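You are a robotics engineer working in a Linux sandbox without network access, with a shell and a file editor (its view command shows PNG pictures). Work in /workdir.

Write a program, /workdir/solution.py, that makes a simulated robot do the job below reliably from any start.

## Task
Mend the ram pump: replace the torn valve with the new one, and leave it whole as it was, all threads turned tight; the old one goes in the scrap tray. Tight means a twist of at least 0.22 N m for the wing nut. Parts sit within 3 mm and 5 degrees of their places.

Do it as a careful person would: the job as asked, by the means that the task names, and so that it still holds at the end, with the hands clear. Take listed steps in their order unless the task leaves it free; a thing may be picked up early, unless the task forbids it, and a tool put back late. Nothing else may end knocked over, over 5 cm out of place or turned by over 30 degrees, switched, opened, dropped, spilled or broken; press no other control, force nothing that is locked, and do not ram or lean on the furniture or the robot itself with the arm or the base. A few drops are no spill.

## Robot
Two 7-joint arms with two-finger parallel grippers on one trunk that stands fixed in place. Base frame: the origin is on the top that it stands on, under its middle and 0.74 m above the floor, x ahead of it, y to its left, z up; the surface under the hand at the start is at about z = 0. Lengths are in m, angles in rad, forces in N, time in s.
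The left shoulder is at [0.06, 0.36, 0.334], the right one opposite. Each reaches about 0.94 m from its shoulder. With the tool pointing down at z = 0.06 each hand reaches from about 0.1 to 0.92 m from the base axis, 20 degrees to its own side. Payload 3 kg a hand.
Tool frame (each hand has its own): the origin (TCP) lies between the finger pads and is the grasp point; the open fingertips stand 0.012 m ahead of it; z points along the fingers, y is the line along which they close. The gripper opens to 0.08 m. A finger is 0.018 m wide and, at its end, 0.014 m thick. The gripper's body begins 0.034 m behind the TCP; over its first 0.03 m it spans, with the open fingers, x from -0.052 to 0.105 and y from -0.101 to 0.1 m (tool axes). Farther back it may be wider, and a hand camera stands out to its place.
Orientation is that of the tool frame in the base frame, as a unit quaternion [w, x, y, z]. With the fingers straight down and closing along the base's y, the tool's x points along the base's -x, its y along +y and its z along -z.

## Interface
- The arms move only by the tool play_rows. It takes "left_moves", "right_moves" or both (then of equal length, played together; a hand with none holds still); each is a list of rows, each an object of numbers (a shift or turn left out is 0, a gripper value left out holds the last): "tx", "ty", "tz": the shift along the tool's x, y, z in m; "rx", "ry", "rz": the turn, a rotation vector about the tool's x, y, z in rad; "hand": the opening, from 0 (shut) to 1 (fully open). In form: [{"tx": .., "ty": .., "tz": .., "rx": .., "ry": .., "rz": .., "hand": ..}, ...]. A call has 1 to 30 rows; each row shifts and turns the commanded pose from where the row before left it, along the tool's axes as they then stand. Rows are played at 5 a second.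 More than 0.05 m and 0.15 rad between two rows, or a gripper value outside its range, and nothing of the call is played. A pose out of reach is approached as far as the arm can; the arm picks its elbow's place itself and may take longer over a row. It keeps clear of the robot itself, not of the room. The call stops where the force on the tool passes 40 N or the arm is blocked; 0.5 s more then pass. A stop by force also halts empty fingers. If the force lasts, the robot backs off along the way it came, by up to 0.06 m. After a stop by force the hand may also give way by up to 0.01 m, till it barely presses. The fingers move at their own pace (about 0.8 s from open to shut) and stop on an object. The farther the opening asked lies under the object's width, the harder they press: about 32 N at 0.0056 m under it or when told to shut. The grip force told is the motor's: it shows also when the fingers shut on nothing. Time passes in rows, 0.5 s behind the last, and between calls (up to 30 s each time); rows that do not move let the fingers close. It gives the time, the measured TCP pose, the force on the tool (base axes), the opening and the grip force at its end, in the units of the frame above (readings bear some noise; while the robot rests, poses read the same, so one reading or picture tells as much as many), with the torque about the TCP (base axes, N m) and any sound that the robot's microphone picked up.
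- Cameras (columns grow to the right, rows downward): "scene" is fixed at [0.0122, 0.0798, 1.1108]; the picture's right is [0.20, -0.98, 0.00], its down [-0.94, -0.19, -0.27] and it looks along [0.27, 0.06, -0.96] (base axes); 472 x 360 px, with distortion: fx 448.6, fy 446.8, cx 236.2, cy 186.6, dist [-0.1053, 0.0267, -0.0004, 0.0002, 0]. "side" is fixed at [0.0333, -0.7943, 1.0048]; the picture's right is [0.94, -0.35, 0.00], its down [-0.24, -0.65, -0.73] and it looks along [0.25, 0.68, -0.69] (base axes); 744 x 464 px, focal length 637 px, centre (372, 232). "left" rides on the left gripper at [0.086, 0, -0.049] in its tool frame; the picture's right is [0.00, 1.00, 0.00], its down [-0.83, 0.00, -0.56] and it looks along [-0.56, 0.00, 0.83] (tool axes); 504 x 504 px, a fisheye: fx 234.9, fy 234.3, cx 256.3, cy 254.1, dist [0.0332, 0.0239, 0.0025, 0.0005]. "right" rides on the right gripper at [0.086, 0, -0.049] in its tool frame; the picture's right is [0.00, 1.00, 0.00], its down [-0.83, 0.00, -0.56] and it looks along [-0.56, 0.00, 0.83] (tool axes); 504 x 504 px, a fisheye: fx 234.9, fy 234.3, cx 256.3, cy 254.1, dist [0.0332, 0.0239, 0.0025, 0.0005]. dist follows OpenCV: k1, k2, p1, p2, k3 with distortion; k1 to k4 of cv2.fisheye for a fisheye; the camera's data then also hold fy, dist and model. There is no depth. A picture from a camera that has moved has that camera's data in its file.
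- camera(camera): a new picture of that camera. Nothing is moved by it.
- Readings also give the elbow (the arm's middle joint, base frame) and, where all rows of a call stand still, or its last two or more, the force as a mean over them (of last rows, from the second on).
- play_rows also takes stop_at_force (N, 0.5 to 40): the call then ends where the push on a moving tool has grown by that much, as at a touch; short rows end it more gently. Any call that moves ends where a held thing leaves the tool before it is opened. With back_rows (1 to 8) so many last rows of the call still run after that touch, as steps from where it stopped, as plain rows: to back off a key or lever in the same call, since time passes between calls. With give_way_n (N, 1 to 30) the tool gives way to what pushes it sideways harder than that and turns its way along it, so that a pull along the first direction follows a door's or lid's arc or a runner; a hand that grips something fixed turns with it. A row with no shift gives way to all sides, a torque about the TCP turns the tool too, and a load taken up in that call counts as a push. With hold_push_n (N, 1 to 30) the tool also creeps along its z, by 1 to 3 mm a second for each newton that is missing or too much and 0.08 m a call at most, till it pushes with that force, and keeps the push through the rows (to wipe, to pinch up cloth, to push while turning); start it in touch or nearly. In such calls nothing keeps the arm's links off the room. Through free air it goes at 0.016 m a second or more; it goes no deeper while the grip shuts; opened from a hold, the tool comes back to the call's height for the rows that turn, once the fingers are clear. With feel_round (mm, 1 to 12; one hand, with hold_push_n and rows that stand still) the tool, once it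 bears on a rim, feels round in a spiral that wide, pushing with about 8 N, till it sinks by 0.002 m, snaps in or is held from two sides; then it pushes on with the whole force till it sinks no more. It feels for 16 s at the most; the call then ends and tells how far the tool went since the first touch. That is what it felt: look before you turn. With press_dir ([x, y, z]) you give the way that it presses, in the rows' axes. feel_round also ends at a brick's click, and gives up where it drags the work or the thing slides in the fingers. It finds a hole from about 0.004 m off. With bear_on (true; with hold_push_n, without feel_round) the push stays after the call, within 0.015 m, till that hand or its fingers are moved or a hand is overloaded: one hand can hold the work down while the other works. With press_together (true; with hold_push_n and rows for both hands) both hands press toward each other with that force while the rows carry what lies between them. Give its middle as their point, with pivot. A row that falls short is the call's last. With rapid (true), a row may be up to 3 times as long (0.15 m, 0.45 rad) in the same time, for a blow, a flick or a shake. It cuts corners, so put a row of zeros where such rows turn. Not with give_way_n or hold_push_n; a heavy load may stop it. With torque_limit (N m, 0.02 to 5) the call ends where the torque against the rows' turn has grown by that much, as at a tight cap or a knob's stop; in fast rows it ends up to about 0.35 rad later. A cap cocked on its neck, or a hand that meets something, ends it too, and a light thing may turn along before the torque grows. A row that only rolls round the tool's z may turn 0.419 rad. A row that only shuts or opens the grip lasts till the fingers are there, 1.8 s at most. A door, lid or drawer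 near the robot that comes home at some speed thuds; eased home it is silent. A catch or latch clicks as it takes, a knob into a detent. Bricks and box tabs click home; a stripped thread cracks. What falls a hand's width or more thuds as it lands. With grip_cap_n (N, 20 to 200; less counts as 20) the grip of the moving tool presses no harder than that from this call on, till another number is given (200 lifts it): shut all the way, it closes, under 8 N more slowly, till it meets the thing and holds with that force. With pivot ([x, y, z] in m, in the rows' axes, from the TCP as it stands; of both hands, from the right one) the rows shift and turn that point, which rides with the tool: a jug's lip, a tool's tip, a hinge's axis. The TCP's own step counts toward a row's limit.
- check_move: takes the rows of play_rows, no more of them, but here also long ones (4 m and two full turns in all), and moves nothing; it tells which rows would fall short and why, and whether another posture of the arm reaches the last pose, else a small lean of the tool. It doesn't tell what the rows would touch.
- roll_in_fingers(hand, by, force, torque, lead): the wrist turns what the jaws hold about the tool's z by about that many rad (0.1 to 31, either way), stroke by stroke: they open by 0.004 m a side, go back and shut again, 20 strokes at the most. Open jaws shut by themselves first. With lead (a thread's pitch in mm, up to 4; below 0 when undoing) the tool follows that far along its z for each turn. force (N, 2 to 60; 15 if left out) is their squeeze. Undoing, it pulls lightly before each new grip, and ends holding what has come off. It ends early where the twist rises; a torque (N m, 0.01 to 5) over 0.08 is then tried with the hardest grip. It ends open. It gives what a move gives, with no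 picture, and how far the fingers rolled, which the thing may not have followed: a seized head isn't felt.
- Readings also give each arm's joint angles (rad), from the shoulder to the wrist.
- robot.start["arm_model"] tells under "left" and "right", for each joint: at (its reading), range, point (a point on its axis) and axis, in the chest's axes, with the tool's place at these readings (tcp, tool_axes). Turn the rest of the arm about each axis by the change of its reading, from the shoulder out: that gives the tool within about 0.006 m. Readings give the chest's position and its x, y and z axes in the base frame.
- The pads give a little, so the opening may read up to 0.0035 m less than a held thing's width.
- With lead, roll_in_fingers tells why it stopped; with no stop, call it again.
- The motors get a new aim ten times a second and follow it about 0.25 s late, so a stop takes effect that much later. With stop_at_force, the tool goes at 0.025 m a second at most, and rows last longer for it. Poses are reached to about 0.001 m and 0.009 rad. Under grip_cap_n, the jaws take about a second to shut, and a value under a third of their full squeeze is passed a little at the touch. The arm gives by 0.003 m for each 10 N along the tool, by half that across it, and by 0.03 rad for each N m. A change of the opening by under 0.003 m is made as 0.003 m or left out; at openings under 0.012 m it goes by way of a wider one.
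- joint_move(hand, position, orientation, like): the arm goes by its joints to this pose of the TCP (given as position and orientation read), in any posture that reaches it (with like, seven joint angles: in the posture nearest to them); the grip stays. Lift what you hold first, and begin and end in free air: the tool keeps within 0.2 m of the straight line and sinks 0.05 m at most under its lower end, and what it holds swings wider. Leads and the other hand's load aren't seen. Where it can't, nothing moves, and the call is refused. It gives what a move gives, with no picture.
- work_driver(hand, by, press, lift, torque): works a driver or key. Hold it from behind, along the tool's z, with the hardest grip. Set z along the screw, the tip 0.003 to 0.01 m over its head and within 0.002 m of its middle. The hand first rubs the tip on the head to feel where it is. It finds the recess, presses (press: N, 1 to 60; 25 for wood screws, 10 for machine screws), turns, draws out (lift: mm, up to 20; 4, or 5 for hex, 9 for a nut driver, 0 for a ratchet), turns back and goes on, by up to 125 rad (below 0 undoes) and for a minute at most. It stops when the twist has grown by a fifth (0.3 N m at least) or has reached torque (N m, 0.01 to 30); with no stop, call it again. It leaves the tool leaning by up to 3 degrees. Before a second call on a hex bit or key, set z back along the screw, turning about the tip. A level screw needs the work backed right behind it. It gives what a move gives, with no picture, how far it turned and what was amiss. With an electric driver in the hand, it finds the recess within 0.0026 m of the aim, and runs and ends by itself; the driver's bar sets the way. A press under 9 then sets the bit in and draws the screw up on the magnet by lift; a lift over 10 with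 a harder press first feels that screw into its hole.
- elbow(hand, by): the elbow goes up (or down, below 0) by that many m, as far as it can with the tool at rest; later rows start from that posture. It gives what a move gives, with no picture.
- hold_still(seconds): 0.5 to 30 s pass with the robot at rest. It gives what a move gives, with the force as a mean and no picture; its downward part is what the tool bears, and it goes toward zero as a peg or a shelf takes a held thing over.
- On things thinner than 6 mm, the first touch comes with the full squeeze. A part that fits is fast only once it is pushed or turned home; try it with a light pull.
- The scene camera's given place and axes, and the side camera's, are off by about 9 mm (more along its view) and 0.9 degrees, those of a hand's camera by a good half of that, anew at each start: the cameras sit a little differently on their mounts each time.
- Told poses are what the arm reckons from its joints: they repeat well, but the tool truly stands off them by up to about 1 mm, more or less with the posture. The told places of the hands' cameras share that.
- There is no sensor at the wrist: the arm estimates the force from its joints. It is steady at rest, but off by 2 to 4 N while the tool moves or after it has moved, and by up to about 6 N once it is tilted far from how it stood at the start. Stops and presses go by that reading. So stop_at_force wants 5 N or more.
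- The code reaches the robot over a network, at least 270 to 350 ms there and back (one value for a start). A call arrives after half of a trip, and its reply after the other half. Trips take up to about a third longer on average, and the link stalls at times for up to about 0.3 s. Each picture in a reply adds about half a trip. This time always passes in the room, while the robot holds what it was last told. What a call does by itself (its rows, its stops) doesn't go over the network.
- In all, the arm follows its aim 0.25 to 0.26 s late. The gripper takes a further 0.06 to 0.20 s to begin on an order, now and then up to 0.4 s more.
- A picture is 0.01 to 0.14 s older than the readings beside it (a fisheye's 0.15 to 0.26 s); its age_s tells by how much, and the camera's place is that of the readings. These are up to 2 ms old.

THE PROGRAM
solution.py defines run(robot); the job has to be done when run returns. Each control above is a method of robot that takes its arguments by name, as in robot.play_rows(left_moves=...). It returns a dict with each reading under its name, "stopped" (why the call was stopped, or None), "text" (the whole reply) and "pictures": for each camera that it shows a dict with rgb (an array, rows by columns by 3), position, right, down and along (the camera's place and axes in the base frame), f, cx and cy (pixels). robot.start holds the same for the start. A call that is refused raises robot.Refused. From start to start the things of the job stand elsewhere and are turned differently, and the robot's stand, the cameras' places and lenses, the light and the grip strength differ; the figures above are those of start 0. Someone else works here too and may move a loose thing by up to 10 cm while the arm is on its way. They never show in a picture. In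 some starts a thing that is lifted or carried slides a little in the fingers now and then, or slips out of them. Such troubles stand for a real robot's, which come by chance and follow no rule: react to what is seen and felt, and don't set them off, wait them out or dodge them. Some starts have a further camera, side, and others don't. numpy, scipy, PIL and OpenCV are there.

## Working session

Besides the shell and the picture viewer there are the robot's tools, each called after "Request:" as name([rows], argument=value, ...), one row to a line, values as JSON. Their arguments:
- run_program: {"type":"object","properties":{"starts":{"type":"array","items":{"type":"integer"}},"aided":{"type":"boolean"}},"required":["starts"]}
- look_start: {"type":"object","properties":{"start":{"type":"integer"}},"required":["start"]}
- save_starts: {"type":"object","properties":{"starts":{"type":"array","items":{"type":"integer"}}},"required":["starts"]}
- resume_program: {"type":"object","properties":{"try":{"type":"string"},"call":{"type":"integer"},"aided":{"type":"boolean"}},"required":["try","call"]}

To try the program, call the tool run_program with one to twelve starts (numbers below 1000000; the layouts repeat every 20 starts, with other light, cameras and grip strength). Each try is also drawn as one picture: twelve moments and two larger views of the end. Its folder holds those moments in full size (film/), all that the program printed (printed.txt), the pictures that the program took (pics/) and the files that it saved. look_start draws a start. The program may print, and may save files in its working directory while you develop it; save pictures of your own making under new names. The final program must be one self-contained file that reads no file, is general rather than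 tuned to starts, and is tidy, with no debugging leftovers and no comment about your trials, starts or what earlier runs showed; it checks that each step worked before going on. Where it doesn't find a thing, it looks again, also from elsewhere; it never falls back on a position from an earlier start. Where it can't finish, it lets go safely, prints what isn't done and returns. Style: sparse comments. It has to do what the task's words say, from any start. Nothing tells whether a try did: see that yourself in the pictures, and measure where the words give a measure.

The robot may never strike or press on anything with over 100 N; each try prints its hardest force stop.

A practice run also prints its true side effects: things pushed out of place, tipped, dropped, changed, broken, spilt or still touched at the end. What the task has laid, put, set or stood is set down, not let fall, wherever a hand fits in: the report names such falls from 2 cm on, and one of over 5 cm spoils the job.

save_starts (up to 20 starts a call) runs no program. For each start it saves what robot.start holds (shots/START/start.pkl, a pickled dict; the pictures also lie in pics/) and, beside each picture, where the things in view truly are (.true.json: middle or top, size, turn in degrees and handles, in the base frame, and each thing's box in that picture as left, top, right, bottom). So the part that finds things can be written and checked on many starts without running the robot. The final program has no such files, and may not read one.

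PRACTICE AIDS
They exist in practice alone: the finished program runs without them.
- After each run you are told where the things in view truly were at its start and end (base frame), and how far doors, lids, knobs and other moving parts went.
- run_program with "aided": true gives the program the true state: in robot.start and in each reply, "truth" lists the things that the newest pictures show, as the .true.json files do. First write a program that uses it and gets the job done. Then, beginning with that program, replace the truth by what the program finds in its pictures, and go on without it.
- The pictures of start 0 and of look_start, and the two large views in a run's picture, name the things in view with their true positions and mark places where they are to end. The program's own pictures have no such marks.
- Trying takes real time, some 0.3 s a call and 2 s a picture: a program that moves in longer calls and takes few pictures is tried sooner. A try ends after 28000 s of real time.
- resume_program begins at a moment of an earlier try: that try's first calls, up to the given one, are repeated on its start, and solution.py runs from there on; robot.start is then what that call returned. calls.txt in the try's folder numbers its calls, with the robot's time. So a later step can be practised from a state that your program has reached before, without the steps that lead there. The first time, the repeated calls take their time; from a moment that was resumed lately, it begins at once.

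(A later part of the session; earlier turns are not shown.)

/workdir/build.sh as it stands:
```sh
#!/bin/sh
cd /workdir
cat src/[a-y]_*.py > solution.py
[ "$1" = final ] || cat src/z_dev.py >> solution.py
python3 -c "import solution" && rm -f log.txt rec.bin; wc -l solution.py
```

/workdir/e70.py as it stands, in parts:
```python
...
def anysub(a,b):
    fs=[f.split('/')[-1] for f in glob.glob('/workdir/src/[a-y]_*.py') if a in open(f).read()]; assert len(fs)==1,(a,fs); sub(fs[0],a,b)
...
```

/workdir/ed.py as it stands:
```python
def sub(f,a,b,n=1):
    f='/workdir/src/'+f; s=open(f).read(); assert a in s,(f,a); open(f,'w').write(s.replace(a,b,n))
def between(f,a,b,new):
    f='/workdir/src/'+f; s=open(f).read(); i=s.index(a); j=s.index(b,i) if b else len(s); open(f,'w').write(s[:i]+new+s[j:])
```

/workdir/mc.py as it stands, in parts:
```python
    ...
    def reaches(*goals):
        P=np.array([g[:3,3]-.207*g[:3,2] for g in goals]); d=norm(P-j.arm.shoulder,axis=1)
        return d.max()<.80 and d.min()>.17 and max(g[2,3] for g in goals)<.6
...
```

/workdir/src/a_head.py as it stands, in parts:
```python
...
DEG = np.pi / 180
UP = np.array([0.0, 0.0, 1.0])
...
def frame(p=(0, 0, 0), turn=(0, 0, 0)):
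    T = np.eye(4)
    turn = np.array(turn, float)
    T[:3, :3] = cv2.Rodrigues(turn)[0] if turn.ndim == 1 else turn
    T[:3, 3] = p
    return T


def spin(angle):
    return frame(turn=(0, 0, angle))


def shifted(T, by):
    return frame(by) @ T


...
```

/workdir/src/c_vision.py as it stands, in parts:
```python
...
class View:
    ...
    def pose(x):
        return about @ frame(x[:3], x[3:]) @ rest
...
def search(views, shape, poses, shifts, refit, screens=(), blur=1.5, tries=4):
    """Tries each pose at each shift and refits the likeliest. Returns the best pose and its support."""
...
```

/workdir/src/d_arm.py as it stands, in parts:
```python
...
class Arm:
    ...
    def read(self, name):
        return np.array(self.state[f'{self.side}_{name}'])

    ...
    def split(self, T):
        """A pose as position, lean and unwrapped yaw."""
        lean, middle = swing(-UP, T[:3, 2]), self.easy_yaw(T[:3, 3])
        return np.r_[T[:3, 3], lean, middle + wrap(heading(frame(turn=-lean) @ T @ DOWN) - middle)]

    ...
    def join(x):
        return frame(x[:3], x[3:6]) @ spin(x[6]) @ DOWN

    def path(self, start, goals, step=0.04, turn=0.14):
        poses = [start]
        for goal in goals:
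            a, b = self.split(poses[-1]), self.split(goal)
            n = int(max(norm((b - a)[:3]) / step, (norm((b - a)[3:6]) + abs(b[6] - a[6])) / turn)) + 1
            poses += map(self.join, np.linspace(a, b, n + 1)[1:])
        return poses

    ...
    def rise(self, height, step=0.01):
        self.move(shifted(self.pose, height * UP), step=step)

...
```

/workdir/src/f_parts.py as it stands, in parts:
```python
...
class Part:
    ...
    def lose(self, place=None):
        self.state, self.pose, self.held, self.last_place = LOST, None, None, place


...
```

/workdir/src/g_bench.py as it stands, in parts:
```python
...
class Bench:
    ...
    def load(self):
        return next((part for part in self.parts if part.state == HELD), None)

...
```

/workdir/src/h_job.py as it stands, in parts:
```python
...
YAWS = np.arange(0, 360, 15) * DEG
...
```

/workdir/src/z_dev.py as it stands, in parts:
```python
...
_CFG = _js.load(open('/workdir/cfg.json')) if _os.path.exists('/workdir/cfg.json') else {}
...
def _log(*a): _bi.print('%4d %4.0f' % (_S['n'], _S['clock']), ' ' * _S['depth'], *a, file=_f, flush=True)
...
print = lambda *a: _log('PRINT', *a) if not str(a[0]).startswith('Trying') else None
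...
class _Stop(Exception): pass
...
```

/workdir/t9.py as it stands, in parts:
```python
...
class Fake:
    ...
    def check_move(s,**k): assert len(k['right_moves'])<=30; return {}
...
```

```bash
cd /workdir && python - <<'EOF'
import glob,re,pickle,numpy as np
d=pickle.load(open('shots/0/start.pkl','rb')); m=d['arm_model']['right']
print({k:m[k] for k in m if k not in('at','range','point','axis')})
n=0;A=[]
for f in sorted(glob.glob('runs/0[2345]*_start*/log.txt')):
    if '055' in f: continue
    hits=[]
    for l in open(f):
        g=re.search(r' J \[([-\d ]+)\]',l) or re.search(r'TROUBLE.*\[([-\d ]+)\]',l)
        if g:
            q=np.array(g.group(1).split(),int)
            if len(q)!=7: continue
            n+=1; A.append(q)
            if q[5]<12 or abs(q[4])>190: hits.append(l.split()[0]+':%d,%d'%(q[4],q[5]))
    if hits: print(f.split('/')[1],' '.join(hits[:10]),'|',open(f).read().strip().split('\n')[-2][10:70])
print(n,np.percentile(A,[0,1,50,99,100],axis=0))
EOF
```

```text
{'slides': [False, False, False, False, False, False, False], 'tcp': [0.4077, -0.0485, 0.1283], 'tool_axes': [[-1.0, 0.0005, 0.0003], [0.0005, 1.0, -0.0001], [-0.0003, -0.0001, -1.0]]}
026_start121 472:3,5 714:-49,9 |  PRINT The pump is mended.
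026_start122 482:-60,10 559:-31,5 |  PRINT The pump is mended.
026_start124 549:-24,8 860:-62,7 |  PRINT The pump is mended.
026_start125 562:14,0 565:11,9 677:12,5 |  STOPPED by harness
026_start126 592:-19,6 |  PRINT The pump is mended.
026_start128 597:5,5 |  PRINT The pump is mended.
026_start129 590:63,8 774:-16,5 |  PRINT The pump is mended.
026_start131 978:46,7 1012:20,11 |  PRINT Not done: the wing nuts are not tightened
030_start120 809:8,8 |  STOPPED by harness
035_start129 623:0,-2 625:-1,10 711:62,7 |  PRINT The pump is mended.
035_start130 590:20,6 |  PRINT The pump is mended.
035_start131 652:2,-9 717:7,8 748:13,4 785:74,11 880:-5,9 1317:48,10 1364:204,52 1406:110,10 1417:138,3 |  PRINT The pump is mended.
035_start140 495:40,-1 497:25,11 531:-55,0 534:-40,9 |  PRINT The pump is mended.
035_start141 471:-61,2 509:2,5 625:24,6 710:-21,8 831:78,-15 879:37,-20 1167:-77,11 |  PRINT The pump is mended.
035_start142 531:-19,2 664:10,4 |  PRINT The pump is mended.
035_start144 630:-23,5 |  PRINT The pump is mended.
035_start145 495:-31,5 609:-58,9 681:-64,10 |  STOPPED by harness
035_start146 410:-57,-50 538:97,-26 1016:-21,8 |  PRINT The pump is mended.
035_start147 515:-69,10 |  PRINT The pump is mended.
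040_start145 201:13,10 498:46,6 753:44,5 |  PRINT The pump is mended.
040_start149 699:-205,7 795:-2,11 832:-34,5 |  PRINT The pump is mended.
040_start150 583:18,5 |  PRINT The pump is mended.
040_start152 610:-48,5 1063:-44,6 |  PRINT The pump is mended.
040_start153 487:100,8 529:72,3 794:-31,5 831:-23,4 |  PRINT The pump is mended.
040_start155 520:-21,7 |  PRINT The pump is mended.
040_start156 600:-51,10 |  PRINT The pump is mended.
040_start159 638:5,4 |  PRINT The pump is mended.
043_start154 449:-55,6 |  STOPPED by harness
044_start160 633:9,3 |  PRINT The pump is mended.
044_start162 418:-193,63 700:-32,6 818:55,7 945:-27,6 |  PRINT The pump is mended.
044_start164 545:11,4 |  PRINT The pump is mended.
044_start165 466:-29,4 713:-9,5 |  PRINT The pump is mended.
044_start168 588:-5,4 |  PRINT The pump is mended.
044_start169 506:39,8 625:4,4 |  PRINT The pump is mended.
044_start170 569:57,7 |  PRINT The pump is mended.
045_start172 473:-42,5 |  PRINT The pump is mended.
045_start173 719:-83,6 831:-45,11 929:-72,9 |  PRINT The pump is mended.
045_start175 731:-63,7 |  PRINT The pump is mended.
045_start176 481:0,9 595:-10,4 718:-59,10 |  PRINT The pump is mended.
045_start178 1155:-40,7 1305:-108,-21 1307:-108,-21 1425:-100,-4 1502:-6,-57 1504:-15,-49 1533:-275,42 1613:-277,42 1693:-277,42 1747:-4,-57 |  PRINT Not done: the wing nuts are not tightened
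045_start179 727:-21,4 |  PRINT The pump is mended.
045_start181 468:6,4 536:-21,11 711:-52,8 |  PRINT The pump is mended.
045_start186 684:48,11 |  PRINT The pump is mended.
045_start187 481:-58,11 |  PRINT The pump is mended.
045_start191 500:-31,5 522:-44,11 |  PRINT The pump is mended.
047_start200 540:3,6 543:-5,8 601:13,4 851:-41,10 921:-44,5 |  PRINT The pump is mended.
047_start201 479:42,6 733:-40,7 |  PRINT The pump is mended.
047_start202 482:-44,7 601:34,5 |  PRINT The pump is mended.
047_start204 562:16,10 |  PRINT The pump is mended.
047_start205 478:5,3 717:4,4 |  PRINT The pump is mended.
047_start206 688:-27,11 |  PRINT The pump is mended.
047_start207 478:-16,9 593:45,8 |  PRINT The pump is mended.
047_start208 574:-5,4 |  PRINT The pump is mended.
047_start209 844:-67,8 |  PRINT The pump is mended.
048_start212 790:-81,11 |  PRINT The pump is mended.
048_start213 486:-98,7 600:-21,4 |  PRINT The pump is mended.
048_start214 676:0,-26 |  PRINT The pump is mended.
048_start215 285:0,1 665:-52,9 699:-31,4 |  PRINT The pump is mended.
048_start220 584:80,10 617:53,7 |  PRINT The pump is mended.
048_start221 480:-14,6 726:-56,9 |  PRINT The pump is mended.
048_start222 548:-61,9 663:-54,7 |  PRINT The pump is mended.
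049_start219 727:-33,4 |  PRINT The pump is mended.
049_start224 577:19,3 |  PRINT The pump is mended.
049_start225 206:-26,7 532:-1,4 846:9,5 |  PRINT The pump is mended.
049_start226 467:69,9 641:49,8 |  PRINT The pump is mended.
049_start227 479:-20,9 |  PRINT The pump is mended.
049_start228 584:2,4 |  PRINT The pump is mended.
049_start229 519:-14,7 633:-1,5 |  PRINT The pump is mended.
049_start233 473:102,6 512:75,3 629:-69,8 |  PRINT The pump is mended.
049_start234 576:-45,5 |  PRINT The pump is mended.
054_start326 699:32,6 |  PRINT The pump is mended.
054_start333 527:-93,7 690:-6,4 |  PRINT The pump is mended.
2791 [[-220.  -151.  -235.    43.  -278.   -57.  -345. ]
 [-137.   -84.1 -124.4   98.7 -107.     3.  -292. ]
 [  51.    22.    30.   237.    -7.    67.   -59. ]
 [ 200.   107.   224.1  299.   106.1  152.   145.1]
 [ 281.   149.   285.   303.   204.   187.   209. ]]
```

```bash
cd /workdir && sed -n '1,2p;853,856p;955,962p' runs/055_start326/calls.txt; cat > then.py <<'EOF'
arm=self.arm; rb=arm.robot
_log('here',arm.split(arm.pose)*np.r_[1e3,1e3,1e3,[1/DEG]*4],arm.read('joint angles')*100)
def ask(*goals):
    rows=arm.rows(arm.path(arm.pose,goals,.4,1)); r=rb.check_move(right_moves=rows[:30]); return r
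up=shifted(arm.pose,(.46-arm.pose[2,3])*UP)
_log(str(ask(up))[:900])
for a in (15,30):
    _log(a,[(int(y/DEG),arm.reaches(frame(up[:3,3],(frame(turn=a*DEG*spin(y)[:3,0])@up)[:3,:3]))) for y in YAWS[::3]])
_log([(int(y/DEG),arm.reaches(shifted(up,.1*spin(y)[:3,0]))) for y in YAWS[::3]])
for by in (.1,-.1):
    r=rb.elbow(hand='right',by=by); arm.state=r; _log('elbow',by,arm.read('joint angles')*100,arm.reaches(up))
raise _Stop()
EOF
```

```text
1 3.0 s play_rows
2 3.4 s check_move
853 1241.3 s check_move
854 1242.9 s play_rows
855 1243.5 s check_move
856 1246.4 s play_rows
955 1394.5 s play_rows
956 1394.8 s camera
957 1396.1 s play_rows
958 1397.7 s play_rows
959 1398.1 s check_move
960 1398.4 s check_move
961 1398.8 s check_move
962 1399.1 s check_move
```

Request:
resume_program(try="055_start326", call=958, aided=true)

```text
start 326: the program ran to its end; ended at 1409 s after 29 calls; force stops 0; side effects: none; picture: runs/056_start326/film.png
truly, at the start (base frame, m): new valve middle [0.285, -0.195, 0.011], turned -20.0 degrees; air dome middle [0.37, 0.12, 0.132], turned -90.0 degrees; yoke bar middle [0.37, 0.12, 0.187], turned -90.0 degrees; wing nut middle [0.37, 0.175, 0.202], turned -90.0 degrees; wing nut middle [0.37, 0.065, 0.202], turned -90.0 degrees; ram scrap top [0.431, -0.223, 0.004], turned -118.0 degrees; tin oiler middle [0.5, -0.08, 0.088], turned -86.0 degrees; leaflet middle [0.641, 0.446, 0.133], turned -100.0 degrees
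truly, at the end (base frame, m): air dome middle [0.37, 0.12, 0.132], turned -89.0 degrees; yoke bar middle [0.37, 0.12, 0.187], turned -90.0 degrees; wing nut middle [0.569, -0.286, 0.011], turned -143.0 degrees; wing nut middle [0.37, 0.065, 0.203], turned 99.0 degrees; torn valve middle [0.43, -0.224, 0.015], turned -40.0 degrees; ram scrap top [0.431, -0.223, 0.004], turned -118.0 degrees; scrap tray middle [0.431, -0.223, 0.014], turned -118.0 degrees; tin oiler middle [0.5, -0.08, 0.088], turned -86.0 degrees
```

```bash
cd /workdir && cut -c1-1000 runs/056_start326/log.txt | head -20
```

```text
   0    0  J [ -14   58   14  186 -285  -57  182]
1106    0  here [ 556.6 -303.4  102.5   13.1   -8.2    0.    60.1] [ -14.7   58.8   14.   186.8 -285.   -57.1  182.2]
1107    0  {'stopped': None, 'text': 'right hand would fall short: row 1 (row 1: joint 5, 6 at its end (1 is at the shoulder); short by 0.359 m and 0.017 rad; another posture of the arm reaches the last pose)', 'right hand would fall short': 'row 1 (row 1: joint 5, 6 at its end (1 is at the shoulder); short by 0.359 m and 0.017 rad; another posture of the arm reaches the last pose)', 'truth': [{'name': 'air dome', 'centre': [0.37, 0.12, 0.132], 'size': [0.07, 0.07, 0.124], 'yaw': -89.0, 'tilt': 0, 'foot_top_z': [0.07, 0.194]}, {'name': 'yoke bar', 'centre': [0.37, 0.12, 0.187], 'size': [0.14, 0.03, 0.01], 'yaw': -90.0, 'tilt': 0, 'foot_top_z': [0.182, 0.192]}, {'name': 'wing nut', 'centre': [0.569, -0.286, 0.011], 'size': [0.04, 0.017, 0.021], 'yaw': -143.0, 'tilt': 0, 'foot_top_z': [0.0, 0.021]}, {'name': 'wing nut', 'centre': [0.37, 0.065, 0.203], 'size': [0.04, 0.017, 0.021], 'yaw': 99.0, 'tilt'
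1115    0  15 [(0, False), (45, False), (90, False), (135, False), (180, False), (225, False), (270, False), (315, False)]
1123    0  30 [(0, False), (45, False), (90, False), (135, False), (180, False), (225, False), (270, False), (315, False)]
1131    0  [(0, False), (45, False), (90, False), (135, False), (180, False), (225, False), (270, False), (315, False)]
1133 1407  elbow 0.1 [ -14.7   58.8   14.   186.8 -285.   -57.2  182.2] False
1135 1409  elbow -0.1 [ -14.7   58.8   14.   186.8 -285.   -57.2  182.2] False
1135 1409  STOPPED by harness
1135 1409  END cpu 0
```

```bash
cd /workdir && cat > e72.py <<'EOF'
from e70 import *
anysub('''    def go_neutral(self):''','''    @property
    def flipped(self):
        """A wrist that has swung round its straight position cannot bend far enough to rise."""
        fifth, sixth = self.read('joint angles')[4:6]
        return abs(fifth) > 2.0 and sixth < 0

    def go_neutral(self):''')
anysub('''        if self.arm.wound_up:
''','''        if self.arm.wound_up or self.arm.flipped:
''')
anysub('''            if self.arm.pose[2, 3] > 0.4:
''','''            if self.arm.pose[2, 3] > 0.4 or self.arm.flipped:
''')
EOF
python e72.py; cat > then.py <<'EOF'
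self.tight=False
self.nuts[1].lose(np.array([*_CFG['at'],self.table]))
EOF
sed -i 's/\[0.36,-0.12\]/[0.569,-0.286]/' cfg.json; ./build.sh
```

```text
1789 solution.py
```

Request:
resume_program(try="055_start326", call=956, aided=true)

```text
start 326: the program ran to its end; ended at 1860 s after 339 calls; force stops 0; side effects: none; picture: runs/057_start326/film.png
truly, at the start (base frame, m): new valve middle [0.285, -0.195, 0.011], turned -20.0 degrees; air dome middle [0.37, 0.12, 0.132], turned -90.0 degrees; yoke bar middle [0.37, 0.12, 0.187], turned -90.0 degrees; wing nut middle [0.37, 0.175, 0.202], turned -90.0 degrees; wing nut middle [0.37, 0.065, 0.202], turned -90.0 degrees; ram scrap top [0.431, -0.223, 0.004], turned -118.0 degrees; tin oiler middle [0.5, -0.08, 0.088], turned -86.0 degrees; leaflet middle [0.641, 0.446, 0.133], turned -100.0 degrees
truly, at the end (base frame, m): air dome middle [0.37, 0.12, 0.132], turned -89.0 degrees; yoke bar middle [0.37, 0.12, 0.187], turned -90.0 degrees; wing nut middle [0.37, 0.175, 0.202], turned 53.0 degrees; wing nut middle [0.37, 0.065, 0.202], turned -123.0 degrees; torn valve middle [0.43, -0.224, 0.015], turned -40.0 degrees; ram scrap top [0.431, -0.223, 0.004], turned -118.0 degrees; tin oiler middle [0.5, -0.08, 0.088], turned -86.0 degrees
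```

```bash
cd /workdir && cut -c1-200 runs/057_start326/log.txt | grep -v "see_nut\|close_on" | head -32; tail -n3 runs/057_start326/log.txt
```

```text
   0    0  J [   4   68   -9  183 -258  -56  159]
1106    0  J [   4   68   -9  183 -258  -56  159]
1106    0  > hunt wing nut
1110 1401   !! UNWIND [ 42 -56  12 228   6 141  51] None
1126 1421   locate True q0.58 at (568.8 -286.5 -0.3 y38 t0.4) TRUE-est [0.2 0.4 0.8] tilt 0/0
1126 1421  hunt (568.8 -286.4 -0.2 y37 t0.0) astray TRUE-est [0.2 0.4 0.7] tilt 0/0
1127 1421  choose [ 568.8 -286.4   14.8   -0.    -0.     0.   -52.8] open 56 db 0.0
1127 1421  J [ -40   25   53  234  -23   58 -271]
1127 1421  > pick_up wing nut
1128 1421   choose [ 568.8 -286.4   14.8   -0.    -0.     0.   -52.8] open 56 db 0.0
1134 1438   confirm wing nut q0.54 TRUE-est [0.2 0.5 0.7] tilt 0/0
1137 1441   confirm wing nut q0.60 TRUE-est [0.1 0.4 0.7] tilt 0/0
1138 1446   . {'stop_at_force': 8} z14.5 F [1.4, 0.3, 0.3] Mz 0.02 w 0.0562 
1146 1455   check_hold held(0.3 -0.3 15.8 lean 0.2 0.5) q0.63 alt 0.63 held(-1.3 -0.2 16.9 lean 1.4 0.4) ok w39.2 TRUE-est [-0.8 -0.1  0.1] tilt 1/0
1146 1455  J [ 23  46  -8 232  12  34  97]
1146 1455  > fit wing nut
1154 1470   check_hold held(0.3 -0.1 15.7 lean 0.2 0.4) q0.67 alt 0.67 held(0.6 -0.1 15.3 lean 0.6 0.4) ok w39.2 TRUE-est [-0.2  0.4  0.1] tilt 1/0
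1159 1476   . {'stop_at_force': 7} z215.1 F [0.0, -0.9, -1.3] Mz -0.01 w 0.0392 stopped in row 6 TOUCH
1161 1478   check_hold held(0.3 -0.0 15.8 lean 0.2 0.4) q0.70 alt 0.70 held(-0.3 0.3 16.0 lean 0.7 0.4) ok w39.2 TRUE-est [-0.3  0.1  0. ] tilt 0/0
1161 1478   lower_home off home [0.  0.2 7.7] F[-0.4 -3.7 -0.1]
1161 1478   > screw wing nut
1163 1482    is_free False F[ 4.   2.5 -8.2]
1258 1616  J [  28   50   83  190  -45   93 -205]
1258 1616  > tighten 
1270 1636   . {'torque_limit': 0.6} z207.7 F [4.5, 1.1, 0.9] Mz 0.05 w 0.0159 
1273 1640   wrench False y14.8 h0.51
1286 1656   . {'torque_limit': 0.6} z206.5 F [-0.8, 0.0, 0.2] Mz 0.03 w 0.0159 
1290 1661   wrench False y-130.8 h0.12
1303 1678   . {'torque_limit': 0.6} z206.9 F [0.9, -6.2, 1.0] Mz -0.04 w 0.0159 
1306 1682   wrench False y-83.3 h0.02
1319 1700   . {'torque_limit': 0.6} z206.9 F [-0.6, -1.1, 0.8] Mz 0.02 w 0.0159 
1322 1704   wrench False y104.2 h-0.11
1443 1856  confirm yoke q0.68 TRUE-est [-0.1 -0.2  0.2] tilt 0/0
1445 1860  PRINT The pump is mended.
1445 1860  END cpu 13
```

```bash
cd /workdir && cat cfg.json && cat build.sh && ls runs | tail -8 && wc -l src/*.py
```

```text
{"troubles":20,"last":40,"state":"/workdir/runs/054_start326/state_1106.pkl","then":"/workdir/then.py","at":[0.569,-0.286]}
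#!/bin/sh
cd /workdir
cat src/[a-y]_*.py > solution.py
[ "$1" = final ] || cat src/z_dev.py >> solution.py
python3 -c "import solution" && rm -f log.txt rec.bin; wc -l solution.py
053_start333
053_start334
053_start335
054_start326
054_start333
055_start326
056_start326
057_start326
   91 src/a_head.py
  122 src/b_shapes.py
  208 src/c_vision.py
  163 src/d_arm.py
  102 src/e_bench.py
   62 src/f_parts.py
  328 src/g_bench.py
  590 src/h_job.py
  123 src/z_dev.py
 1789 total
```

```bash
cd /workdir && cat src/a_head.py src/b_shapes.py src/c_vision.py
```

```text
"""Mends the ram pump: nuts, yoke and dome off, valve changed, everything back on and tight."""
import contextlib
import itertools
from collections import namedtuple

import cv2
import numpy as np
from numpy.linalg import inv, norm
from scipy import ndimage
from scipy.sparse import csr_matrix
from scipy.sparse.csgraph import dijkstra
from scipy.spatial import ConvexHull, cKDTree
from scipy.spatial.transform import Rotation

MM = 0.001
DEG = np.pi / 180
UP = np.array([0.0, 0.0, 1.0])


class Trouble(Exception):
    """A step did not work out."""


class Stuck(Exception):
    """The job cannot be finished."""


# ---------------------------------------------------------------- geometry

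def frame(p=(0, 0, 0), turn=(0, 0, 0)):
    T = np.eye(4)
    turn = np.array(turn, float)
    T[:3, :3] = cv2.Rodrigues(turn)[0] if turn.ndim == 1 else turn
    T[:3, 3] = p
    return T


def spin(angle):
    return frame(turn=(0, 0, angle))


def shifted(T, by):
    return frame(by) @ T


def apply(T, P):
    return np.asarray(P, float) @ T[:3, :3].T + T[:3, 3]


def rotvec(R):
    return Rotation.from_matrix(R[:3, :3]).as_rotvec()


def wrap(angle, period=2 * np.pi):
    return (angle + period / 2) % period - period / 2


def swing(a, b):
    """The least turn from direction a to direction b."""
    axis = np.cross(a, b)
    return axis / max(norm(axis), 1e-9) * np.arctan2(norm(axis), a @ b)


def heading(T):
    return np.arctan2(T[1, 0], T[0, 0])


def tilt(T):
    return np.arccos(np.clip(T[2, 2], -1, 1))


def apart(a, b):
    return norm((np.asarray(a) - b)[..., :2], axis=-1)


def gap(A, B):
    """How far two poses are apart, a radian counting as 5 cm."""
    return max(norm((A - B)[:3, 3]), 0.05 * norm(rotvec(inv(A) @ B)))


def foot(points):
    return np.r_[(points[:, :2].min(0) + points[:, :2].max(0)) / 2, points[:, 2].min()]


DOWN = frame(turn=(0, np.pi, 0))


def tool_at(p, yaw, lean=0.0):
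    """Fingers down; a positive lean about the closing line raises the camera's side."""
    return frame(p, (0, 0, yaw)) @ DOWN @ frame(turn=(0, lean, 0))


# ---------------------------------------------------------------- shapes (in mm, origin under the middle)

def ring(r, z, x=0.0, n=24):
    a = np.arange(n) * 2 * np.pi / n
    return np.c_[x + r * np.cos(a), r * np.sin(a), np.full(n, z)]


def lathe(*profile, x=0.0):
    return np.vstack([ring(r * 1.005, z, x) for r, z in profile])


def box(xs, ys, zs):
    return np.array(list(itertools.product(xs, ys, zs)), float)


class Shape:
    """Convex solids, and further lines given as (points, outward normal)."""

    def __init__(self, solids, lines=(), step=1.0):
        self.solids, self.lines = solids, list(lines)
        self.planes, edges = [], []
        for corners in solids:
            hull = ConvexHull(corners)
            self.planes.append(np.unique(hull.equations.round(6), axis=0) * [1, 1, 1, MM])
            normals = hull.equations[:, :3]
            for i, face in enumerate(hull.simplices):
                for k, j in enumerate(hull.neighbors[i]):
                    flatness = normals[i] @ normals[j]
                    if j > i and flatness < 0.99999:
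                        edges.append((*corners[np.delete(face, k)], normals[i], normals[j], flatness < 0.8))
        for points, normal in lines:
            points = np.array(points, float)
            edges += [(a, b, normal, normal, True) for a, b in zip(points, points[1:])]
        rows = []
        for a, b, left, right, sharp in edges:
            length = norm(b - a)
            n = max(1, round(length / step))
            rows += [np.r_[(a + t * (b - a)) * MM, (b - a) / length, left, right, sharp, length * MM / n]
                     for t in (np.arange(n) + 0.5) / n]
        self.rows = np.array(rows)
        self.points = self.rows[:, :3]

    def contains(self, P):
        return np.any([(P @ planes[:, :3].T + planes[:, 3] < -2 * MM).all(1) for planes in self.planes], axis=0)

    def hides(self, P, eye):
        hidden = np.zeros(len(P), bool)
        for planes in self.planes:
            a = P @ planes[:, :3].T + planes[:, 3] + 0.2 * MM
            b = planes[:, :3] @ eye + planes[:, 3] + 0.2 * MM
            t = a / (a - b + 1e-12)
            enter = np.where((a > 0) & (b <= 0), t, 0).max(1)
            leave = np.where((a <= 0) & (b > 0), t, 1).min(1)
            hidden |= (enter < leave) & ~((a > 0) & (b > 0)).any(1)
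        return hidden

    def edges(self, eye):
        """Points, directions and lengths of the edges that show from the eye."""
        rows = self.rows
        left, right = (((eye - self.points) * rows[:, k:k + 3]).sum(1) > 0 for k in (6, 9))
        rows = rows[(left != right) | (left & (rows[:, 12] > 0))]
        rows = rows[~self.hides(rows[:, :3], eye)]
        return rows[:, :3], rows[:, 3:6], rows[:, 13]


def hole(r, z, x=0.0, side=1):
    points = ring(r, z, x)
    return np.vstack([points, points[:1]]), side * UP


def raised(shape, z):
    return ([corners + z * UP for corners in shape.solids],
            [(points + z * UP, normal) for points, normal in shape.lines])


STUD_X, SEAT_Z, YOKE_Z, NUT_Z, STUD_TOP = 55, 70, 182, 192, 202.5
WING = ((6, 1), (19.7, 10.5), (19.7, 21), (12.3, 21), (6, 8.7))
NUT = Shape([lathe((8.3, 0), (8.2, 11))]
            + [np.array([(s * r, y, z) for r, z in WING for y in (-1.5, 1.5)]) for s in (1, -1)],
            [hole(3.8, 11), hole(3.8, 0, side=-1)], 0.7)
VALVE = Shape([lathe((18, 0), (18, 3.9)), lathe((7.6, 3.9), (7.6, 21.8))],
              [hole(3.2, 21.8), hole(3.2, 0, side=-1)], 0.8)
YOKE = Shape([box((-70, 70), (-15, 15), (0, 10))],
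             [hole(r, z, x, side) for r, x in ((4.75, -STUD_X), (9.6, 0), (4.75, STUD_X))
              for z, side in ((10, 1), (0, -1))], 1.2)
DOME = Shape([lathe((35.3, 0), (35.3, 5.3)),
              lathe((28.8, 5.3), (28.8, 92.6), (26.2, 102), (19.5, 108), (12.7, 112)),
              lathe((8.8, 112), (8.8, 122), (7, 124))], step=1.5)
PUMP = Shape(raised(YOKE, YOKE_Z)[0] + raised(DOME, SEAT_Z)[0]
             + [lathe((8.3, NUT_Z), (8.2, NUT_Z + 11), x=x) for x in (-STUD_X, STUD_X)],
             raised(YOKE, YOKE_Z)[1], 1.5)
PLATE = box((-120, 130), (-55, 55), (0, 10))
PIPE = ((18, -130, 102), (21, -142, -130), (14, -163, -142))
CASTING = Shape([lathe((r, a), (r, b))[:, ::-1] + 30 * UP for r, a, b in PIPE]
                + [lathe((40, 58.5), (40, SEAT_Z)), box((-67, 67), (-12, 12), (58, SEAT_Z)),
                   lathe((3, SEAT_Z), (3, 94.5)), lathe((22, 30), (22, 80), x=102), lathe((14, 88), (14, 107), x=102),
                   lathe((6, -70), (6, -30))[:, [0, 2, 1]] + 45 * UP]
                + [lathe((4, SEAT_Z), (4, STUD_TOP), x=x) for x in (-STUD_X, STUD_X)]
                + [lathe((7, 10), (7, 24), x=x) + [0, y, 0] for x in (-104, 114) for y in (-39, 39)], step=3)
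BODY = Shape([PLATE - 10 * UP * (PLATE[:, 2:] == 0), *CASTING.solids], step=30)
RIM = [(x + 8 * np.cos(a), y + 8 * np.sin(a)) for k, (x, y) in enumerate(((56, 41), (-56, 41), (-56, -41), (56, -41)))
       for a in (k + np.linspace(0, 1, 4)) * np.pi / 2]
TRAY = Shape([], [([(x, y, 28) for x, y in RIM + RIM[:1]], UP)], 3)


def finger_solids(width):
    a = width / MM / 2 - 0.3
    solids = []
    for s in (1, -1):
        solids += [box((-9.5, 9.5), (s * a, s * (a + 14.5)), (-6.5, 11.5)),
                   np.vstack([box((-9.5, 9.5), (s * (a + 8), s * (a + 14.5)), [-6]),
                              box((-11, 11), (s * (a + 16), s * (a + 27)), [-30])])]
    return Shape(solids, step=6)


def finger_lines(width):
    a = width / MM / 2
    lines = (((9, 3, 9.3), (9, 11, 9.3)), ((9, 9.5, 8), (9, 9.6, -4)),
             ((7, 8.5, -6), (-7, 8.5, -6)), ((-8.2, 2, -6), (-8.2, 7, -6)))
    return Shape([], [([(x, s * (a + y), z) for x, y, z in line], -UP) for line in lines for s in (1, -1)], 0.8)


# ---------------------------------------------------------------- vision

MOUNT = frame((0.0861, 0, -0.0489), np.array([[0, 1, 0], [-0.8271, 0, -0.562], [-0.562, 0, 0.8271]]).T)


def sample(image, uv, how=cv2.INTER_LINEAR):
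    flat = uv.reshape(-1, 2).astype(np.float32)
    rows = -(-len(flat) // 1024)
    out = cv2.remap(image, np.resize(flat, (max(rows, 1), 1024, 2)), None, how)
    return out.reshape(-1, *image.shape[2:])[:len(flat)].reshape(*uv.shape[:-1], *image.shape[2:])


class View:
    """One picture of the hand's fisheye camera."""

    def __init__(self, picture, tool, width, mount):
        self.focal = np.array([picture['f'], picture.get('fy', picture['f'])])
        self.centre = np.array([picture['cx'], picture['cy']])
        self.dist, self.tool = list(picture['dist'][:4]), tool
        self.mount, self.width, self.fingers = mount, width, finger_solids(width)
        rgb = cv2.GaussianBlur(picture['rgb'].astype(np.float32), (0, 0), 0.7)
        r, g, b = np.moveaxis(np.sqrt(rgb / 255 + 0.01), 2, 0)
        self.features = np.dstack([(r + g + b) / 3, 2.5 * (r - g), 2.5 * (b - (r + g) / 2)])
        v, u = np.indices(r.shape)
        self.inside = (np.hypot(u - self.centre[0], v - self.centre[1]) < 262) & (v < 400)
        self.open = self.inside & (v < 305)
        self.tints = self.classify(rgb + 4)
        self.grain = {}

    def classify(self, rgb):
        """Colour masks, judged against the colour of the table's wood."""
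        a, b = np.log(rgb[..., 0] / rgb[..., 1]), np.log(rgb[..., 2] / rgb[..., 1])
        brown = self.open & (a > 0.08) & (a < 0.5) & (b < -0.1) & (b > -0.6)
        a0, b0 = (np.median(a[brown]), np.median(b[brown])) if brown.sum() > 500 else (0.23, -0.29)
        a, b = a - a0, b - b0
        pale = (b - a) / (a0 - b0)
        masks = dict(wood=(abs(a) < 0.14) & (pale < 0.22) & (b > -0.22),
                     red=(a > 0.3) & (a + b > 0.15),
                     brass=(b < -0.3) & (a + b < -0.2) & (a > -0.2),
                     grey=(pale > 0.22) & (a > -0.38))
        return {name: (mask & self.inside).astype(np.float32) for name, mask in masks.items()}

    @property
    def camera(self):
        return self.tool @ self.mount

    def pixels(self, Q):
        r = np.maximum(np.hypot(Q[..., 0], Q[..., 1]), 1e-9)
        angle = np.minimum(np.arctan2(r, Q[..., 2]), 1.5)
        radius = angle * np.polyval(self.dist[::-1] + [1], angle * angle)
        return Q[..., :2] * (radius / r)[..., None] * self.focal + self.centre

    def project(self, P):
        return self.pixels(apply(inv(self.camera), P))

    def clear(self, screens):
        """The part of the picture that is covered neither by the hand nor by these things."""
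        mask = self.open.astype(np.float32)
        for shape, T in screens:
            for corners in shape.solids:
                uv = self.project(apply(T, corners * MM)).round().astype(np.int32)
                cv2.fillConvexPoly(mask, cv2.convexHull(uv), 0)
        return cv2.erode(mask, None)

    def contour(self, shape, T, screens=None):
        """The shape's visible edges at pose T: points, pixels, normals and weights."""
        eye = self.camera[:3, 3]
        P, along, length = shape.edges(apply(inv(T), eye))
        placed = apply(T, P)
        uv = self.project(placed)
        keep = sample(self.inside.astype(np.float32), uv) > 0.99
        for screen, pose in [] if screens is None else [(self.fingers, self.tool), *screens]:
            keep &= ~screen.hides(apply(inv(pose), placed), apply(inv(pose), eye))
        tangent = (self.project(apply(T, P + 1e-4 * along)) - uv) * 1e4
        scale = norm(tangent, axis=1) + 1e-9
        normal = tangent[:, ::-1] * [-1, 1] / scale[:, None]
        return P[keep], uv[keep], normal[keep], np.minimum(scale * length, 3)[keep]

    def support(self, uv, normal, blur):
        """How clearly an edge with this normal runs through each pixel, from -1 to 1."""
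        if blur not in self.grain:
            gx, gy = (cv2.Sobel(self.features, cv2.CV_32F, *order, scale=0.25) for order in ((1, 0), (0, 1)))
            grain = np.dstack([(gx * gx - gy * gy).sum(2), (2 * gx * gy).sum(2)])
            grain /= (gx * gx + gy * gy).sum(2)[..., None] + 0.06 ** 2
            self.grain[blur] = cv2.GaussianBlur(grain, (0, 0), blur)
        nx, ny = normal.T
        return (sample(self.grain[blur], uv) * np.c_[nx * nx - ny * ny, 2 * nx * ny]).sum(-1)

    def snap(self, uv, normal, radius):
        """The nearest clear edge along each normal, and its weight."""
        s = np.arange(-2 * radius - 3, 2 * radius + 4) / 2
        profile = sample(self.features, uv[:, None] + normal[:, None] * s[:, None], cv2.INTER_CUBIC)
        slope, s = norm(profile[:, 4:] - profile[:, :-4], axis=2), s[3:-3]
        before, peak, after = slope[:, :-2], slope[:, 1:-1], slope[:, 2:]
        score = ((peak >= before) & (peak > after)) * np.minimum(peak, 0.12) * np.exp(-(s / radius) ** 2)
        best = np.arange(len(uv)), score.argmax(1)
        before, peak, after, found = before[best], peak[best], after[best], score[best] > 0
        offset = s[best[1]] + found * 0.25 * (after - before) / np.maximum(2 * peak - before - after, 1e-6)
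        return uv + normal * offset[:, None], found * np.clip((peak - 0.02) / 0.05, 0, 1)


def adjust(sights, spread, radii=(3, 2, 2, 1.5, 1.5)):
    """Least squares on edges. A sight is (view, shape, pose as a function of x, screens); x has this prior spread."""
    x = np.zeros(len(spread))
    for radius in radii:
        slopes, misses, weights = [], [], []
        for view, shape, pose, screens in sights:
            P, uv, normal, length = view.contour(shape, pose(x * spread), screens)
            edge, clear = view.snap(uv, normal, radius)
            moved = [view.project(apply(pose((x + 0.01 * e) * spread), P)) for e in np.eye(len(x))]
            slopes.append(np.array([((m - uv) * normal).sum(1) / 0.01 for m in moved]).T)
            misses.append(((uv - edge) * normal).sum(1))
            weights.append(clear * length)
        J, miss, weight = (np.concatenate(k) for k in (slopes, misses, weights))
        step = np.zeros(len(x))
        for _ in range(6):
            Jw = J.T * 0.2 * weight / (1 + ((miss + J @ step) / (0.35 * radius)) ** 2)
            step = -np.linalg.solve(Jw @ J + np.eye(len(x)), Jw @ miss + x)
        x += step
    return x * spread


def refine(views, shape, T, spread, screens=(), about=None):
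    """Fits a pose. The spread (mm along and degrees round the axes of the frame `about`) says how free it is."""
    about = frame(T[:3, 3]) if about is None else about
    rest = inv(about) @ T

    def pose(x):
        return about @ frame(x[:3], x[3:]) @ rest
    return pose(adjust([(view, shape, pose, screens) for view in views], np.array(spread) * np.repeat([MM, DEG], 3)))


def match(views, shape, T, screens=(), shifts=np.zeros((1, 3)), blur=0.5):
    """The mean edge support of the shape at pose T, for each shift of it."""
    total, count = np.zeros(len(shifts)), 10.0
    for view in views:
        P, _, normal, weight = view.contour(shape, T, screens)
        some = slice(None, None, 1 + len(P) * len(shifts) // 60000)
        total += view.support(view.project(apply(T, P[some]) + shifts[:, None]), normal[some], blur) @ weight[some]
        count += weight[some].sum()
    return total / count


def grid(step, *reach):
    return box(*(np.arange(-(r // step), r // step + 1) * step for r in reach)) * MM


def search(views, shape, poses, shifts, refit, screens=(), blur=1.5, tries=4):
    """Tries each pose at each shift and refits the likeliest. Returns the best pose and its support."""
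    if not views:
        return poses[0], 0.0
    scores = np.array([match(views, shape, T, screens, shifts, blur) for T in poses])
    found = []
    for _ in range(tries):
        i, k = np.unravel_index(scores.argmax(), scores.shape)
        T = refit(shifted(poses[i], shifts[k]))
        found.append((T, match(views, shape, T, screens)[0]))
        scores[i, norm(shifts - shifts[k], axis=1) < 3.1 * MM] = -1
    return max(found, key=lambda pair: pair[1])


def poll(views, votes, P, screens):
    """The mean vote of the views that have P in the open."""
    total = count = 0.0
    for view, vote in zip(views, votes):
        seen = sample(view.clear(screens), view.project(P))
        total, count = total + seen * vote, count + seen
    return total / np.maximum(count, 1)


def share(views, tint, P, screens=()):
    return poll(views, (sample(view.tints[tint], view.project(P)) for view in views), P, screens)


def change(views, earlier, P, screens):
    def vote(view, old):
        gain = np.median(old.features[old.open, 0] / view.features[old.open, 0])
        now, uv = gain * sample(view.features, view.project(P)), old.project(P)
        low, high = (sample(bound(old.features, None), uv) for bound in (cv2.erode, cv2.dilate))
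        return np.minimum(norm(now - np.clip(now, low, high), axis=-1) / 0.06, 1)
    return poll(views, map(vote, views, earlier), P, screens)


def find_fingers(views):
    """Shifts the camera's mount, which all views share, to where the fingers show."""
    layers = [(grid(1, 14, 14, 0) + z * MM * UP) @ MOUNT[:3, :3].T for z in range(-32, 33, 2)]
    score = [sum(match([v], finger_lines(v.width), v.tool, None, shifts @ v.tool[:3, :3].T, 1.0) for v in views)
             for shifts in layers]
    views[0].mount[:3, 3] -= np.vstack(layers)[np.argmax(score)]


def calibrate(views, pump=None):
    """Corrects the camera's mount by the fingers and, if given, the pump."""
    mount = views[0].mount

    def seen(view, T):
        return lambda x: view.tool @ inv(frame(x[:3], x[3:6])) @ inv(view.tool) @ T(x)

    def body(x):
        return pump @ frame(x[6:9], x[9] * UP)
    sights = [(v, finger_lines(v.width), seen(v, lambda x, v=v: v.tool), None) for v in views]
    sights += [] if pump is None else [(v, PUMP, seen(v, body), ()) for v in views]
    turn = 0.01 * DEG if pump is None else DEG
    x = adjust(sights, np.array([3 * MM] * 3 + [turn] * 3 + [4 * MM] * 3 + [3 * DEG]), (5, 4, 3, 3, 2, 2, 1.5, 1.5))
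    mount[:] = frame(x[:3], x[3:6]) @ mount
    return None if pump is None else body(x)
```

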